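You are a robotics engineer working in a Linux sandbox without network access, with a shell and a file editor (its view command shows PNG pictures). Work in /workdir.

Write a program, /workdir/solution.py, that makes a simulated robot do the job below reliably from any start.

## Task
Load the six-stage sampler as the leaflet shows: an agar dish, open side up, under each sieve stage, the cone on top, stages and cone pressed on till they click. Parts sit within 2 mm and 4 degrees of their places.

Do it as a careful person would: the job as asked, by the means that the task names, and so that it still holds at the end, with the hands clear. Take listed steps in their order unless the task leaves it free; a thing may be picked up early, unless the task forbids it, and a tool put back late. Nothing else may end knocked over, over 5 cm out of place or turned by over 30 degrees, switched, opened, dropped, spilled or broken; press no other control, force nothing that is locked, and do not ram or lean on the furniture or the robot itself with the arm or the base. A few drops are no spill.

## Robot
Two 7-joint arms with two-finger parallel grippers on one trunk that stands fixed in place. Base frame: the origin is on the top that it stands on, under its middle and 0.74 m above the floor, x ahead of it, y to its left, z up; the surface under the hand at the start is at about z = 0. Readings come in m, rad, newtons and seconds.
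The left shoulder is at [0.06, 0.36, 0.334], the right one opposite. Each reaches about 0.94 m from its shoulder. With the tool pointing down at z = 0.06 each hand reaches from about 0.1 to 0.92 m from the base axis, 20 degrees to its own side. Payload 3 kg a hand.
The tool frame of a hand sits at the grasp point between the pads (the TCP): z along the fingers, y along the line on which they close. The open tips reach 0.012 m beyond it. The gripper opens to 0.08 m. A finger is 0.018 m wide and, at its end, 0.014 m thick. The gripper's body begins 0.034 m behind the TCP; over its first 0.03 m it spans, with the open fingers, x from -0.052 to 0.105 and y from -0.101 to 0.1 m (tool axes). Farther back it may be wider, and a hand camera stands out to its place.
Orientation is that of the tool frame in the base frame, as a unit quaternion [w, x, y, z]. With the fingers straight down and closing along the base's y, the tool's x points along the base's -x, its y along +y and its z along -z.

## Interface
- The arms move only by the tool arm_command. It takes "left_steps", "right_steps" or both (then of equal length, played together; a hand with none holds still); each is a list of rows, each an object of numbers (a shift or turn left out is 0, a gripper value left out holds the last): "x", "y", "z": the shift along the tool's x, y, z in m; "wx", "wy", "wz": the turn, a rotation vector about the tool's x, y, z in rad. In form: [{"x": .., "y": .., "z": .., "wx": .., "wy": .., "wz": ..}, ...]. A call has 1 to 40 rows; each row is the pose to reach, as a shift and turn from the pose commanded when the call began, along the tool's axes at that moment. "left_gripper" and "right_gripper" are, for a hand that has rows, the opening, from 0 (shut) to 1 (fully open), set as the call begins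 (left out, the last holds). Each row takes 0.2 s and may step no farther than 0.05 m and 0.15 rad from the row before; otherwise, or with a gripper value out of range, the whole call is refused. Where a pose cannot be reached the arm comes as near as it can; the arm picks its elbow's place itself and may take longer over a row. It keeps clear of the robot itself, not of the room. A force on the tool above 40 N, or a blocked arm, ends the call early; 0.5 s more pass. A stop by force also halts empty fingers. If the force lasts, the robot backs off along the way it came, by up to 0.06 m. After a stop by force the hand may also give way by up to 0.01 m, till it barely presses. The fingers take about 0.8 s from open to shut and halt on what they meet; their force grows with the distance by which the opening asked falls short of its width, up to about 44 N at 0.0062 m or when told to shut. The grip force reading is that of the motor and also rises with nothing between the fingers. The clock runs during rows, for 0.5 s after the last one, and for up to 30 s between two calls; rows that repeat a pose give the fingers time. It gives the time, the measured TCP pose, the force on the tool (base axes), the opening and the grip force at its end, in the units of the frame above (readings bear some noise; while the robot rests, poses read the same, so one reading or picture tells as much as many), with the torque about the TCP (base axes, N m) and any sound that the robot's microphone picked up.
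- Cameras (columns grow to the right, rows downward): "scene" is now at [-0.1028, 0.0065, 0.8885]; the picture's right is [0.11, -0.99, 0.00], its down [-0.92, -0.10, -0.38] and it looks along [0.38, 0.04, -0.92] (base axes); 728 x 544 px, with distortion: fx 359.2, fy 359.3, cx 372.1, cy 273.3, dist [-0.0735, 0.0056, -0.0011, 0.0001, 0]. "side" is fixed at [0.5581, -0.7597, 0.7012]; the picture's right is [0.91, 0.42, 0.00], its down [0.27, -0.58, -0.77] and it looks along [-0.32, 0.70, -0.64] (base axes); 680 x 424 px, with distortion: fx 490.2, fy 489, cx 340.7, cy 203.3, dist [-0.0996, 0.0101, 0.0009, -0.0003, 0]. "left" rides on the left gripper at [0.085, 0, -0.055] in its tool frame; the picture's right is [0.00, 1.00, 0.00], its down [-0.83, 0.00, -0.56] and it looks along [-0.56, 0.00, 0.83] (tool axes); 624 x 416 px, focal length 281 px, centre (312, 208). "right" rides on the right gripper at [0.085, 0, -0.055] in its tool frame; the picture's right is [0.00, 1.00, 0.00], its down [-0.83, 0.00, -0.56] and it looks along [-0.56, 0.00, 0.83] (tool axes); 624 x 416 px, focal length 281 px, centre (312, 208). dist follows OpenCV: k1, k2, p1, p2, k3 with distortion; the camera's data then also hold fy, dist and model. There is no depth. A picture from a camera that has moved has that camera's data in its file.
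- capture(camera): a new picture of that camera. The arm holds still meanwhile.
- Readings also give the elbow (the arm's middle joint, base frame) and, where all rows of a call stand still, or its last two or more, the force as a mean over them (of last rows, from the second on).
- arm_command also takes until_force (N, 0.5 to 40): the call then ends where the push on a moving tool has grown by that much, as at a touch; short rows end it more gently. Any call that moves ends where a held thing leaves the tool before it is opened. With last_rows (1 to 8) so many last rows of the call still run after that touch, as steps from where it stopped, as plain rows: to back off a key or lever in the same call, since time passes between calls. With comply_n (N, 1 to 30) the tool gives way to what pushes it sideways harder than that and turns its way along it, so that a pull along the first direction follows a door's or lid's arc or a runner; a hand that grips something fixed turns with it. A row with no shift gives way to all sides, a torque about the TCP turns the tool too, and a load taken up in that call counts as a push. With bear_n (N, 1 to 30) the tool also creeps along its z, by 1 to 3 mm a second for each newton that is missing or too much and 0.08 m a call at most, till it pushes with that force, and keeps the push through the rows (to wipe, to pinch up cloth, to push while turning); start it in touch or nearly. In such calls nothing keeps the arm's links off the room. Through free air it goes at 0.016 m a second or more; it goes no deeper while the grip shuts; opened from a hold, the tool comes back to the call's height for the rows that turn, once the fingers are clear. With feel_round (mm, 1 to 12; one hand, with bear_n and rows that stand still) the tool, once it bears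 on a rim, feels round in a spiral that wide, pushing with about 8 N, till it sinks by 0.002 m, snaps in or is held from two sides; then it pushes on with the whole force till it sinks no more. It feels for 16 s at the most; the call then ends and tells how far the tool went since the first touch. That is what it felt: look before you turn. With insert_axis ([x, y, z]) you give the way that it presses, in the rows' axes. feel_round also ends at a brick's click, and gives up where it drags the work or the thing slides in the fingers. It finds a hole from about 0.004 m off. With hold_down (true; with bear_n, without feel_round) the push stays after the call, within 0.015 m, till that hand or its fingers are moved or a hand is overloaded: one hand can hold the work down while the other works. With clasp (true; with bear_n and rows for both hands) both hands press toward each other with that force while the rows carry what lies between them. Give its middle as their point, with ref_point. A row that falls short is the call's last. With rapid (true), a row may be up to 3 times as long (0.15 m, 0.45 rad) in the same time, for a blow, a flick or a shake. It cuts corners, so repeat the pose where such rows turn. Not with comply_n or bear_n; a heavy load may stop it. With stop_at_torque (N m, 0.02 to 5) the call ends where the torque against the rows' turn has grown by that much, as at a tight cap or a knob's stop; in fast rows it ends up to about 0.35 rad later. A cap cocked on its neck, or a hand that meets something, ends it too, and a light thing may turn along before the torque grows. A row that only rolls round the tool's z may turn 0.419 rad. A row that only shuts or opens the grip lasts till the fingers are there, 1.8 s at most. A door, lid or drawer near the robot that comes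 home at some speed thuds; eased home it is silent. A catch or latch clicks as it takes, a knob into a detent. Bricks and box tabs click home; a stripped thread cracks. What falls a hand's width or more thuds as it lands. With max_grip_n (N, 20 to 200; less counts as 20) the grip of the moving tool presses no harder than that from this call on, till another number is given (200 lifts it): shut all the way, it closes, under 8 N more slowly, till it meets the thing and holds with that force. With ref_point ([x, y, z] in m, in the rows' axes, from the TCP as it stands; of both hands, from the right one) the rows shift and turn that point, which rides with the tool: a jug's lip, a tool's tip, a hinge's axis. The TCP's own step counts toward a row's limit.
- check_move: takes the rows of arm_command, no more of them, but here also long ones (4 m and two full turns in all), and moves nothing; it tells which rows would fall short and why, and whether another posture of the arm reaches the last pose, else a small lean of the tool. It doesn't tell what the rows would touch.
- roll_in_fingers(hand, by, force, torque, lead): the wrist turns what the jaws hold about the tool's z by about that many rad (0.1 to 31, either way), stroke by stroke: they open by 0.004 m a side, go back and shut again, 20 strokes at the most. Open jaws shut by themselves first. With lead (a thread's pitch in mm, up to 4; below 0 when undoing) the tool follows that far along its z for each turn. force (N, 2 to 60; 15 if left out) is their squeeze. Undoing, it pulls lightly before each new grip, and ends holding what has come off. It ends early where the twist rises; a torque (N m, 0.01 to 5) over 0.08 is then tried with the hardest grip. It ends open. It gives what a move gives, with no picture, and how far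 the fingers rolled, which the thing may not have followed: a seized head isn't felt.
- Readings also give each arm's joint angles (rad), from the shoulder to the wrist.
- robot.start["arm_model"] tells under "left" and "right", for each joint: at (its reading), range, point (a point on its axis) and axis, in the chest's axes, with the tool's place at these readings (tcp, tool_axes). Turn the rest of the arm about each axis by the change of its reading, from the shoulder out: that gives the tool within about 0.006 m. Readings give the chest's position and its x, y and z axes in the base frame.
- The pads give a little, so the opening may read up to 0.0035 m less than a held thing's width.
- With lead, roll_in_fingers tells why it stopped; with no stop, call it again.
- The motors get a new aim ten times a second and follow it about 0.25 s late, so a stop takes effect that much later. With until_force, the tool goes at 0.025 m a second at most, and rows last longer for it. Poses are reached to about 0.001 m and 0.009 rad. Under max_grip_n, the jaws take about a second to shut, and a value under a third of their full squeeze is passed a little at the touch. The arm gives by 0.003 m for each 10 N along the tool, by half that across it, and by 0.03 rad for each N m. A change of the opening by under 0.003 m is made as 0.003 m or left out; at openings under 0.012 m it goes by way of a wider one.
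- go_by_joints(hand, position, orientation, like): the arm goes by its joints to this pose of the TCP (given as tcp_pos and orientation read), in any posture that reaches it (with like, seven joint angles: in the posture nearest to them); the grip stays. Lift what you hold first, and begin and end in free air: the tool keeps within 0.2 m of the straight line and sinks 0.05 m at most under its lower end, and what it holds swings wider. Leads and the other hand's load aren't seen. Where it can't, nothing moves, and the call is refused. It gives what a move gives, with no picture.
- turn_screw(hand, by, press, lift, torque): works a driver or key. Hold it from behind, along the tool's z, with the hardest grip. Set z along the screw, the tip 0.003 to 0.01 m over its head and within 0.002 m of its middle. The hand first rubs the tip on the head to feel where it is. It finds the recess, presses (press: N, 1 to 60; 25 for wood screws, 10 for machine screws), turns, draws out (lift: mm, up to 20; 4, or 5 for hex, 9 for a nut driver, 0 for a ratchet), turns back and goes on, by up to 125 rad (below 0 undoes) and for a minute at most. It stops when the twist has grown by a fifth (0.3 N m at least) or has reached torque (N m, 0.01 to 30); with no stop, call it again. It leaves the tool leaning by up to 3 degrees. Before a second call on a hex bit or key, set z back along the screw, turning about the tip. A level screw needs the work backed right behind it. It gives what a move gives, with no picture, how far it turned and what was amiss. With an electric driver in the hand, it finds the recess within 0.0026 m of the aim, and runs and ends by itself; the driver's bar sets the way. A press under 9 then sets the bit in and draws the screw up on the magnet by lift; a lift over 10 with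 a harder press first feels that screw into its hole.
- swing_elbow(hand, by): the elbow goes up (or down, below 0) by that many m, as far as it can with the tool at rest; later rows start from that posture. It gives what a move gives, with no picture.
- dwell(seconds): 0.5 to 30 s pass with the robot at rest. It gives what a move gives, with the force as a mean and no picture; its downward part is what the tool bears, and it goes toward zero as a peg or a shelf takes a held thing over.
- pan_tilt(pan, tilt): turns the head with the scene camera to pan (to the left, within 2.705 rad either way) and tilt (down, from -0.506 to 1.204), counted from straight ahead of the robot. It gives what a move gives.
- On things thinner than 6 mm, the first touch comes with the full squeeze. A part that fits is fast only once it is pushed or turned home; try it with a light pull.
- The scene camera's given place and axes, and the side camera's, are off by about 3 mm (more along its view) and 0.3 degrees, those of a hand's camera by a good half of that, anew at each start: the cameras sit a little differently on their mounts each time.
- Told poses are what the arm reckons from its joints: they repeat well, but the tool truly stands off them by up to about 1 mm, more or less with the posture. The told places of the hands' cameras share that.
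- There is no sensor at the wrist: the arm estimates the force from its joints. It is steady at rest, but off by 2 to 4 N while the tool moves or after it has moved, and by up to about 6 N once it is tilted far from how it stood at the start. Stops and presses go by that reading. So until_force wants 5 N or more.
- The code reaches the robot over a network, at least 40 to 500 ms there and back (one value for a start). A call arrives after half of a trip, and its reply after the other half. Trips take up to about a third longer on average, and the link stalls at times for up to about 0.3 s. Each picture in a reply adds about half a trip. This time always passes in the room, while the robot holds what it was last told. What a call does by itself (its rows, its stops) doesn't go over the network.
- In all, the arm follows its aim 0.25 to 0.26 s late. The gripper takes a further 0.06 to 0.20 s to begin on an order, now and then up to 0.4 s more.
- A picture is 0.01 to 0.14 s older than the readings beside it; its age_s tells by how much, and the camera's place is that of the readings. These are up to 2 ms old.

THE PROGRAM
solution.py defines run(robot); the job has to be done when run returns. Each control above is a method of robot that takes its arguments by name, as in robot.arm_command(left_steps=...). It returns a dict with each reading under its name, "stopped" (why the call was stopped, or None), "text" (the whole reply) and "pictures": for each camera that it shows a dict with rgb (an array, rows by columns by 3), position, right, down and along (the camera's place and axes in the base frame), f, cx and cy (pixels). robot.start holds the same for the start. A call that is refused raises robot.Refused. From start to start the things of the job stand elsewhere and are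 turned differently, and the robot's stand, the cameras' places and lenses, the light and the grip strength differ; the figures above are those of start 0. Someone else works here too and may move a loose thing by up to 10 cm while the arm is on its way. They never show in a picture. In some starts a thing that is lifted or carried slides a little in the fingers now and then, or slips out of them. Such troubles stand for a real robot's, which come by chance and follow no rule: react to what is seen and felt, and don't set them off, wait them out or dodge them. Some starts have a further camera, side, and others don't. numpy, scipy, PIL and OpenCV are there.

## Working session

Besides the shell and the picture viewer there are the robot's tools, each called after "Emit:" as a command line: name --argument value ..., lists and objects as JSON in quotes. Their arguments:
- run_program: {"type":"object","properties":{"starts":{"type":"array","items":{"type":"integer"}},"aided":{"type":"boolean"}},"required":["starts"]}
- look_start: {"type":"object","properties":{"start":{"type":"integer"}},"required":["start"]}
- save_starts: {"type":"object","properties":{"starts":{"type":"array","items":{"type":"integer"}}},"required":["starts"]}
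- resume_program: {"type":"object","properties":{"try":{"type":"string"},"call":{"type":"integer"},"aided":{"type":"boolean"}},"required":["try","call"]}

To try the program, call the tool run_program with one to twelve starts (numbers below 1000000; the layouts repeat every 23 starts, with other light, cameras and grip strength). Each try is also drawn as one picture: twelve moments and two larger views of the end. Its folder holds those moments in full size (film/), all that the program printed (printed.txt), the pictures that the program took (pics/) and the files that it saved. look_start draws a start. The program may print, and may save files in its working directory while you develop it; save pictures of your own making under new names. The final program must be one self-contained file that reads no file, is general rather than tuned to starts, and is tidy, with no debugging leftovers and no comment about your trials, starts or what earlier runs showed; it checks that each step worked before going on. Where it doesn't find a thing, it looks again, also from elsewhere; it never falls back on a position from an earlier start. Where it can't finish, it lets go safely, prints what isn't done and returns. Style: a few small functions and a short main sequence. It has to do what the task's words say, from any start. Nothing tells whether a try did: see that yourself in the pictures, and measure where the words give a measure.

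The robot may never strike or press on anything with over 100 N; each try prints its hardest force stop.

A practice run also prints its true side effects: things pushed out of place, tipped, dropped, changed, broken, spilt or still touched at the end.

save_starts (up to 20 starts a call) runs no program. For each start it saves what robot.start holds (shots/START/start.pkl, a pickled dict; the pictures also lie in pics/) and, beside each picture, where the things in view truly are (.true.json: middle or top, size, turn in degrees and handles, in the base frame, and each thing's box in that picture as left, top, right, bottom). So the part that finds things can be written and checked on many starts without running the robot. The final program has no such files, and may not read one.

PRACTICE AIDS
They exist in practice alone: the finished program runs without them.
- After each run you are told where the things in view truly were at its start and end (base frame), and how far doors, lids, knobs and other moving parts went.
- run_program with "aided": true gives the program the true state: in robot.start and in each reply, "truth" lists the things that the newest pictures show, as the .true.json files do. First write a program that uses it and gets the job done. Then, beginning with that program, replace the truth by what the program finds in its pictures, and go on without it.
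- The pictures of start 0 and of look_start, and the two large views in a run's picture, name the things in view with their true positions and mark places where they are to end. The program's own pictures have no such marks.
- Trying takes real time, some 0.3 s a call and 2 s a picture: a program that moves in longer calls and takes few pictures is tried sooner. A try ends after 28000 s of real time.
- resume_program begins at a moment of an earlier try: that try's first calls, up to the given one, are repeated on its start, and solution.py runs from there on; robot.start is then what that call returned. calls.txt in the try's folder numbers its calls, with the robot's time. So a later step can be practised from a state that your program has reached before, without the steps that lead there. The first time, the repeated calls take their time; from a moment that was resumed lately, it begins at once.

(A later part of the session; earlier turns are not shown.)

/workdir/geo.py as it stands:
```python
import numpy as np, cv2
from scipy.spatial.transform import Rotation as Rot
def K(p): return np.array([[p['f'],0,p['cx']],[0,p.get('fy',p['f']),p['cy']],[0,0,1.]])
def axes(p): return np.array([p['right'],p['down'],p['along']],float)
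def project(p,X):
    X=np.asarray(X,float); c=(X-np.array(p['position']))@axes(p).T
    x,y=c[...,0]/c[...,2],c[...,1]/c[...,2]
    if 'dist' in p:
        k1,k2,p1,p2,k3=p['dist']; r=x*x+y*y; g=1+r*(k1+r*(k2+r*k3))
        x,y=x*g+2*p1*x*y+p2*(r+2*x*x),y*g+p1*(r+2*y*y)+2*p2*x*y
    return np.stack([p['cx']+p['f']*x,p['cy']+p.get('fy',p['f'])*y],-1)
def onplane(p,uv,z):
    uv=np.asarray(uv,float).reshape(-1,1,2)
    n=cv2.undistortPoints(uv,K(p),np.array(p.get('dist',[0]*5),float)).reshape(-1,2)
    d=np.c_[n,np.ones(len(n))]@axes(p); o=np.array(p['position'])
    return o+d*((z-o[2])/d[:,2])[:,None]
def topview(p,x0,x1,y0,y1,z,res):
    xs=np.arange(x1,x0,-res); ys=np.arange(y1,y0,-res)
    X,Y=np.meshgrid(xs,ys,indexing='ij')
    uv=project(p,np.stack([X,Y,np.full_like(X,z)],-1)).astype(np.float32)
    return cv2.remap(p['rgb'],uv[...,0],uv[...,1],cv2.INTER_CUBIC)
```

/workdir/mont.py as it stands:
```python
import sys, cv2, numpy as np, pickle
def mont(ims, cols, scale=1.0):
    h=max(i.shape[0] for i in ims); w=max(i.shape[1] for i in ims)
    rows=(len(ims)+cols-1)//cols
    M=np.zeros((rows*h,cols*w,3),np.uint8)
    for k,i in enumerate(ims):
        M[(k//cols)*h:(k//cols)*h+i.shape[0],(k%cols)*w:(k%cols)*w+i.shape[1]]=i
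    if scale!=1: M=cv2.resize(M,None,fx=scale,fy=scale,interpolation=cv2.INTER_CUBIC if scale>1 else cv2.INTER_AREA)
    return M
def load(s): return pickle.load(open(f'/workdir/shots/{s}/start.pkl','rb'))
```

```bash
cd /workdir && ls runs && ls runs/007_start23 runs/007_start23/pics runs/007_start28/pics && cat cmp1.py cmp3.py | head -150 && cat shots/0/pics/000_scene.true.json | head -60
```

```text
003_start3
004_start3
005_start0
006_start7
007_start23
007_start24
007_start25
007_start26
007_start27
007_start28
007_start29
007_start30
007_start31
007_start32
007_start33
007_start34
runs/007_start23:
calls.txt
film
film.png
pics
printed.txt
solution.py
survey.pkl

runs/007_start23/pics:
000_left.json
000_left.png
000_right.json
000_right.png
000_scene.json
000_scene.png
000_side.json
000_side.png
007_left.json
007_left.png
008_right.json
008_right.png
009_scene.json
009_scene.png

runs/007_start28/pics:
000_left.json
000_left.png
000_right.json
000_right.png
000_scene.json
000_scene.png
000_side.json
000_side.png
007_left.json
007_left.png
009_right.json
009_right.png
010_scene.json
010_scene.png
from mont import *; from geo import *; from kin import *
import glob
pics,out=pickle.load(open(glob.glob('runs/005*/explore3.pkl')[0],'rb'))
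def down(yaw, pitch=0.0): return (Rot.from_euler('z', yaw) * Rot.from_euler('y', np.pi + pitch)).as_matrix()
def gap(A,B):
    a,ra=A; b,rb=B
    if b.ndim==2: b=b[None]
    return (np.linalg.norm(a[:,:,None]-b[:,None],axis=-1)-ra[:,None]-rb).min((1,2))
def selfgap(h,Q,other=None):
    G=balls(h,Q); F=fixed(); d={}
    for k in ('el','fo','wr','ha'): d[k+'-fix']=gap(G[k],F)
    for k in ('wr','ha'):
        d[k+'-sh']=gap(G[k],G['sh']); d[k+'-up']=gap(G[k],G['up'])
    d['fo-sh']=gap(G['fo'],G['sh'])
    d['ha-fo']=gap(G['ha'],G['fo'])+0.03
    for k in ('el','fo','wr'): d[k+'-tab']=(G[k][0][...,2]-G[k][1]).min(1)
    if other is not None:
        O=balls('left' if h=='right' else 'right',other); O=(np.hstack([c for c,r in O.values()])[0],np.hstack([r for c,r in O.values()]))
        for k in ('el','fo','wr','ha'): d[k+'-oth']=gap(G[k],O)
    return d
if __name__=='__main__':
  res=[]
  for h,xy,lean,yaw,t in out:
    if h=='right' and xy!=(0.107,0.015): continue
    Q=postures(h,np.array([*xy,0.02]),down(np.radians(yaw),lean),180)
    ok='no clear' not in t
    if len(Q)==0: res.append((-1,ok,'none',xy)); continue
    d=selfgap(h,Q); M=np.array(list(d.values())); m=M.min(0); i=m.argmax()
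    res.append((m[i],ok,list(d)[M[:,i].argmin()],xy))
  res.sort()
  for lo in np.arange(-0.03,0.07,0.005):
    r=[x for x in res if lo<=x[0]<lo+0.005]
    print(round(lo,3),'ok:',[x[2] for x in r if x[1]][:14],'NO:',[x[2] for x in r if not x[1]][:14])
from cmp1 import *
import json
def things(s):
    T={}
    for f in glob.glob(f'shots/{s}/pics/*.true.json'):
        for t in json.load(open(f))['things']: T[tuple(t['centre'])]=t
    return list(T.values())
if __name__=='__main__':
  away={'left':np.array([-1.2,-0.3,0,2.0,0,1.4,0]),'right':np.array([-1.2,-0.3,0,2.0,0,1.4,0])}
  for s in range(23):
    for t in things(s):
        if t['name'] in('leaflet','dish tray'): continue
        c=np.array(t['centre']); h0='left' if c[1]>0 else 'right'; d=np.linalg.norm(c[:2]-shoulder(h0)[:2])
        if d>0.2: continue
        z={'sieve stage':0.02,'small agar dish':0.019,'inlet cone':0.046}[t['name']]
        line=f"{s} {t['name'][-5:]} {c[:2]} d={d:.3f}"
        for h in (h0,'left' if h0=='right' else 'right'):
            line+=' | '+h[0]
            for lean in (0,-0.3,-0.5,-0.7,0.3):
                best=(-1,0,0)
                for yaw in range(-165,181,15):
                    Q=postures(h,np.array([*c[:2],z]),down(np.radians(yaw),lean),48)
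                    if len(Q)==0: continue
                    m=np.array(list(selfgap(h,Q,away[h]).values())).min(0); i=m.argmax()
                    if m[i]>best[0]: best=(m[i],yaw,Q[i])
                line+=' %4d'%(best[0]*1000) if best[0]>-1 else '    -'
        print(line)
{"time_s": 0.0, "things": [{"name": "small agar dish", "centre": [0.448, -0.236, 0.007], "size": [0.04, 0.04, 0.014], "yaw": 49.0, "tilt": 0, "foot_top_z": [0.0, 0.014], "box": [469, 214, 484, 230]}, {"name": "small agar dish", "centre": [0.304, -0.222, 0.011], "size": [0.04, 0.04, 0.014], "yaw": 42.0, "tilt": 0, "foot_top_z": [0.004, 0.018], "box": [463, 259, 479, 274]}, {"name": "small agar dish", "centre": [0.353, -0.066, 0.007], "size": [0.04, 0.04, 0.014], "yaw": 83.0, "tilt": 0, "foot_top_z": [0.0, 0.014], "box": [407, 238, 423, 253]}, {"name": "small agar dish", "centre": [0.282, -0.089, 0.007], "size": [0.04, 0.04, 0.014], "yaw": 124.0, "tilt": 0, "foot_top_z": [0.0, 0.014], "box": [414, 262, 429, 278]}, {"name": "small agar dish", "centre": [0.419, -0.134, 0.007], "size": [0.04, 0.04, 0.014], "yaw": 15.0, "tilt": 0, "foot_top_z": [0.0, 0.014], "box": [433, 220, 447, 233]}, {"name": "small agar dish", "centre": [0.166, -0.45, 0.007], "size": [0.04, 0.04, 0.014], "yaw": -10.0, "tilt": 0, "foot_top_z": [0.0, 0.014]}, {"name": "sieve stage", "centre": [0.387, 0.303, 0.015], "size": [0.055, 0.055, 0.03], "yaw": -7.0, "tilt": 0, "foot_top_z": [0.0, 0.03], "box": [275, 210, 296, 231]}, {"name": "sieve stage", "centre": [0.191, 0.393, 0.015], "size": [0.055, 0.055, 0.03], "yaw": -44.0, "tilt": 0, "foot_top_z": [0.0, 0.03], "box": [232, 270, 249, 288]}, {"name": "sieve stage", "centre": [0.291, 0.393, 0.015], "size": [0.055, 0.055, 0.03], "yaw": -162.0, "tilt": 0, "foot_top_z": [0.0, 0.03], "box":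 [235, 237, 257, 259]}, {"name": "sieve stage", "centre": [0.192, 0.147, 0.015], "size": [0.055, 0.055, 0.03], "yaw": -74.0, "tilt": 0, "foot_top_z": [0.0, 0.03], "box": [318, 280, 340, 303]}, {"name": "sieve stage", "centre": [0.007, 0.207, 0.015], "size": [0.055, 0.055, 0.03], "yaw": 27.0, "tilt": 0, "foot_top_z": [0.0, 0.03], "box": [280, 348, 305, 373]}, {"name": "sieve stage", "centre": [0.361, 0.169, 0.015], "size": [0.055, 0.055, 0.03], "yaw": -158.0, "tilt": 0, "foot_top_z": [0.0, 0.03], "box": [321, 223, 341, 245]}, {"name": "inlet cone", "centre": [0.351, 0.065, 0.026], "size": [0.055, 0.055, 0.052], "yaw": -91.0, "tilt": 0, "foot_top_z": [0.0, 0.052], "box": [358, 229, 378, 251]}, {"name": "leaflet", "centre": [0.584, 0.122, 0.133], "size": [0.42, 0.193, 0.265], "yaw": -88.0, "tilt": 0, "foot_top_z": [0.0, 0.265], "box": [271, 83, 441, 204]}, {"name": "dish tray", "centre": [0.312, -0.252, 0.005], "size": [0.27, 0.19, 0.009], "yaw": -86.0, "tilt": 0, "foot_top_z": [0.0, 0.009], "box": [431, 233, 536, 302]}]}
```

```bash
cd /workdir && cat > t.py <<'E'
from mont import *
ims=[]
for s in (23,28,32):
    pics,_,_=pickle.load(open(f'runs/007_start{s}/survey.pkl','rb'))
    ims+= [p['rgb'] for c,p,t in pics[:3]]
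cv2.imwrite('v/a.png',mont(ims,3,0.9)[...,::-1])
E
python t.py
```

```text
(no output)
```

View /workdir/v/a.png

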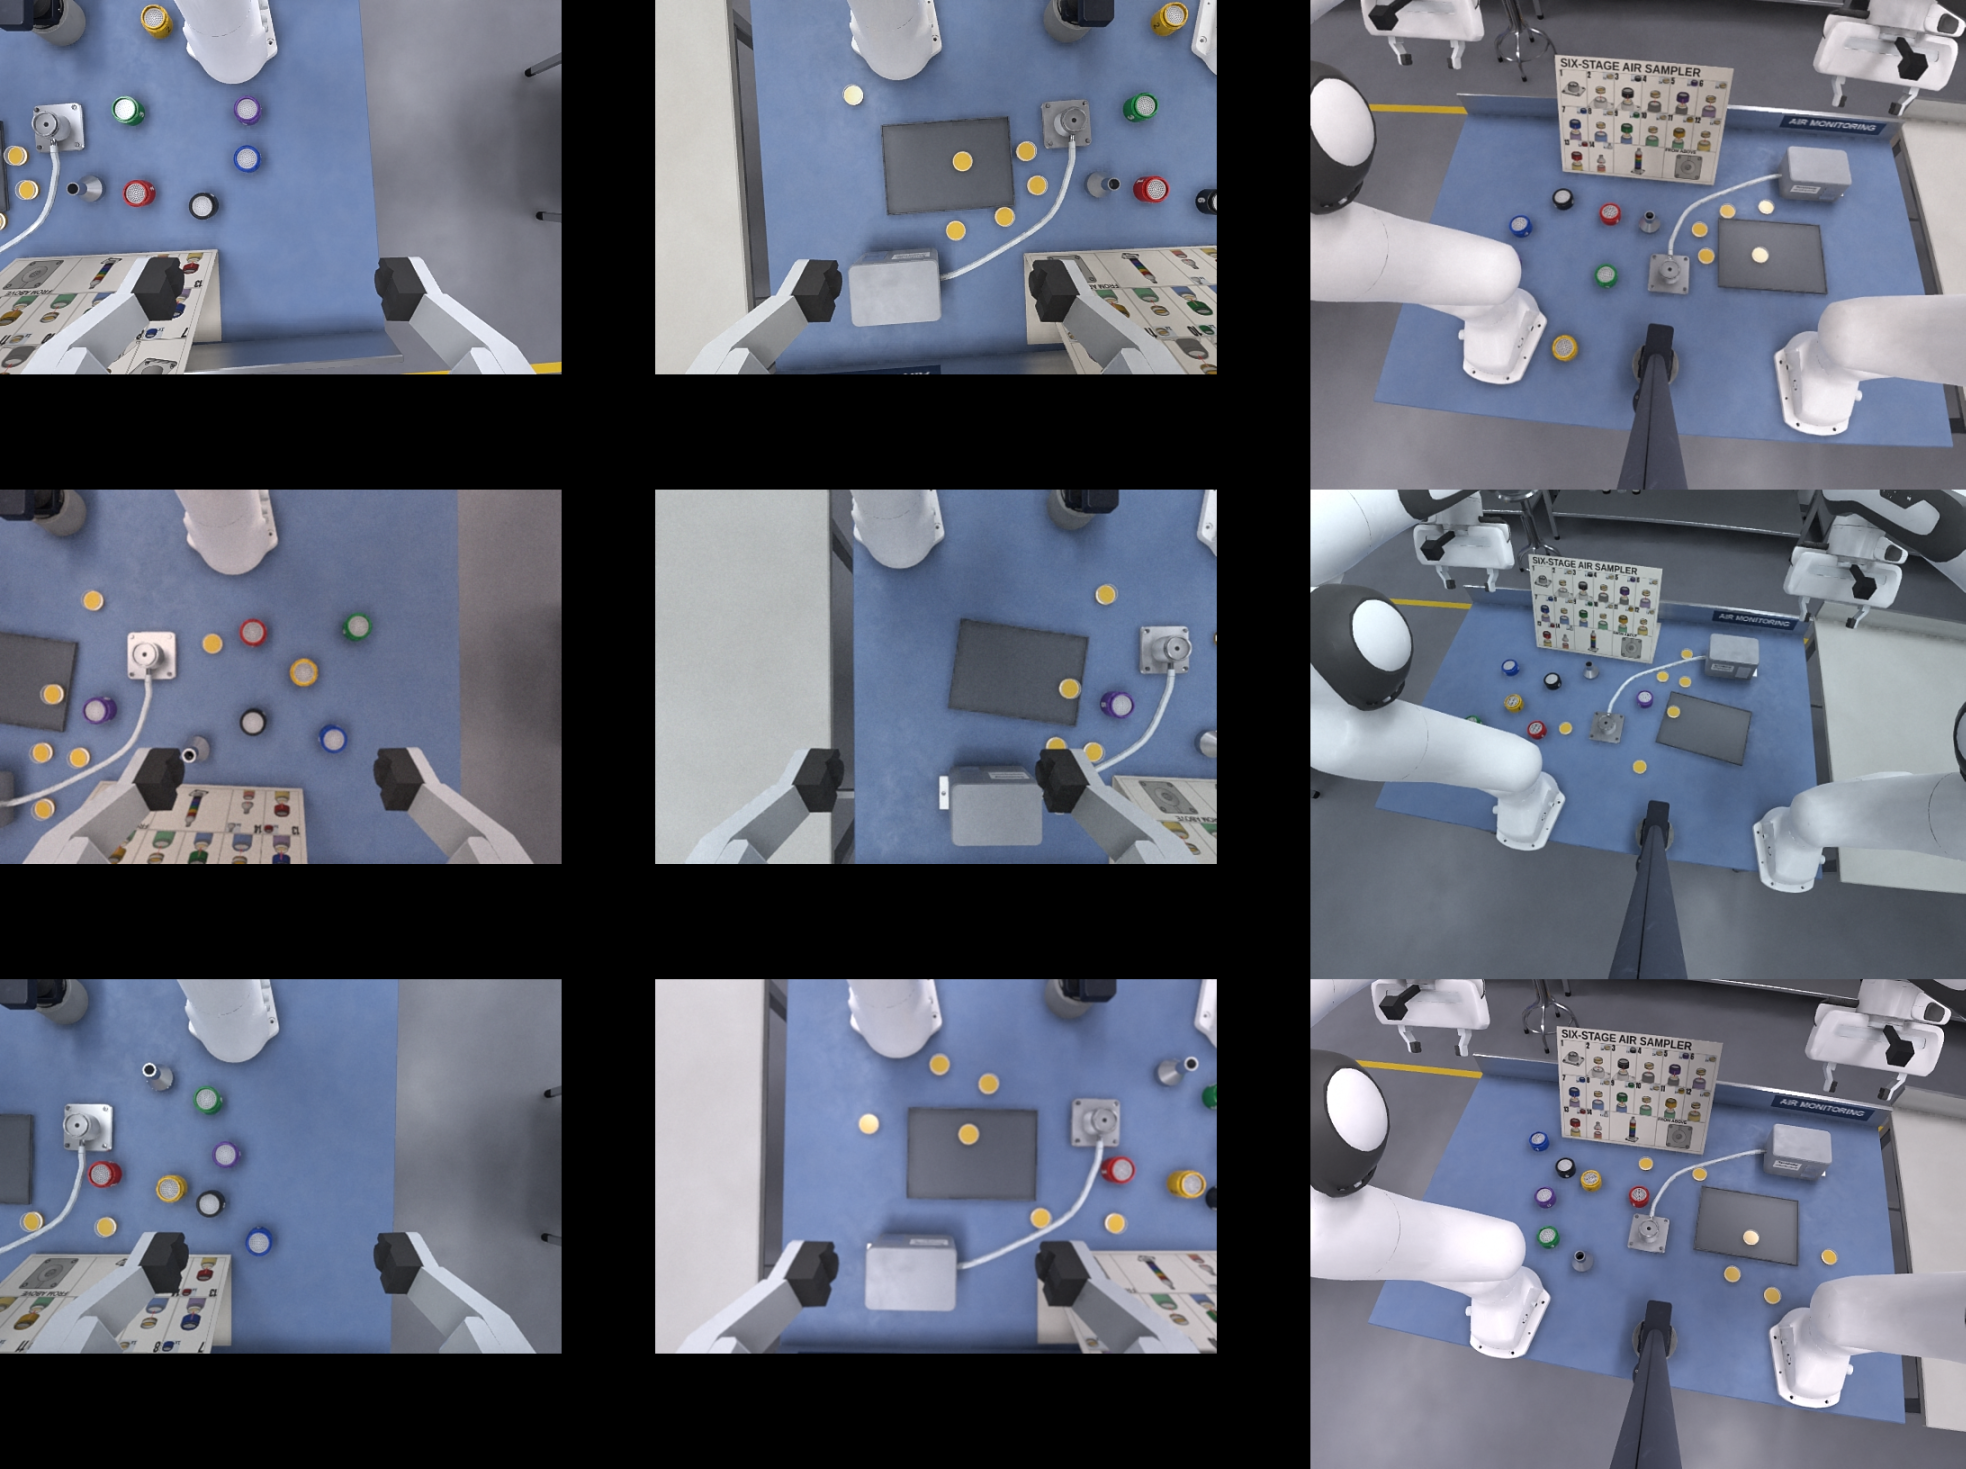

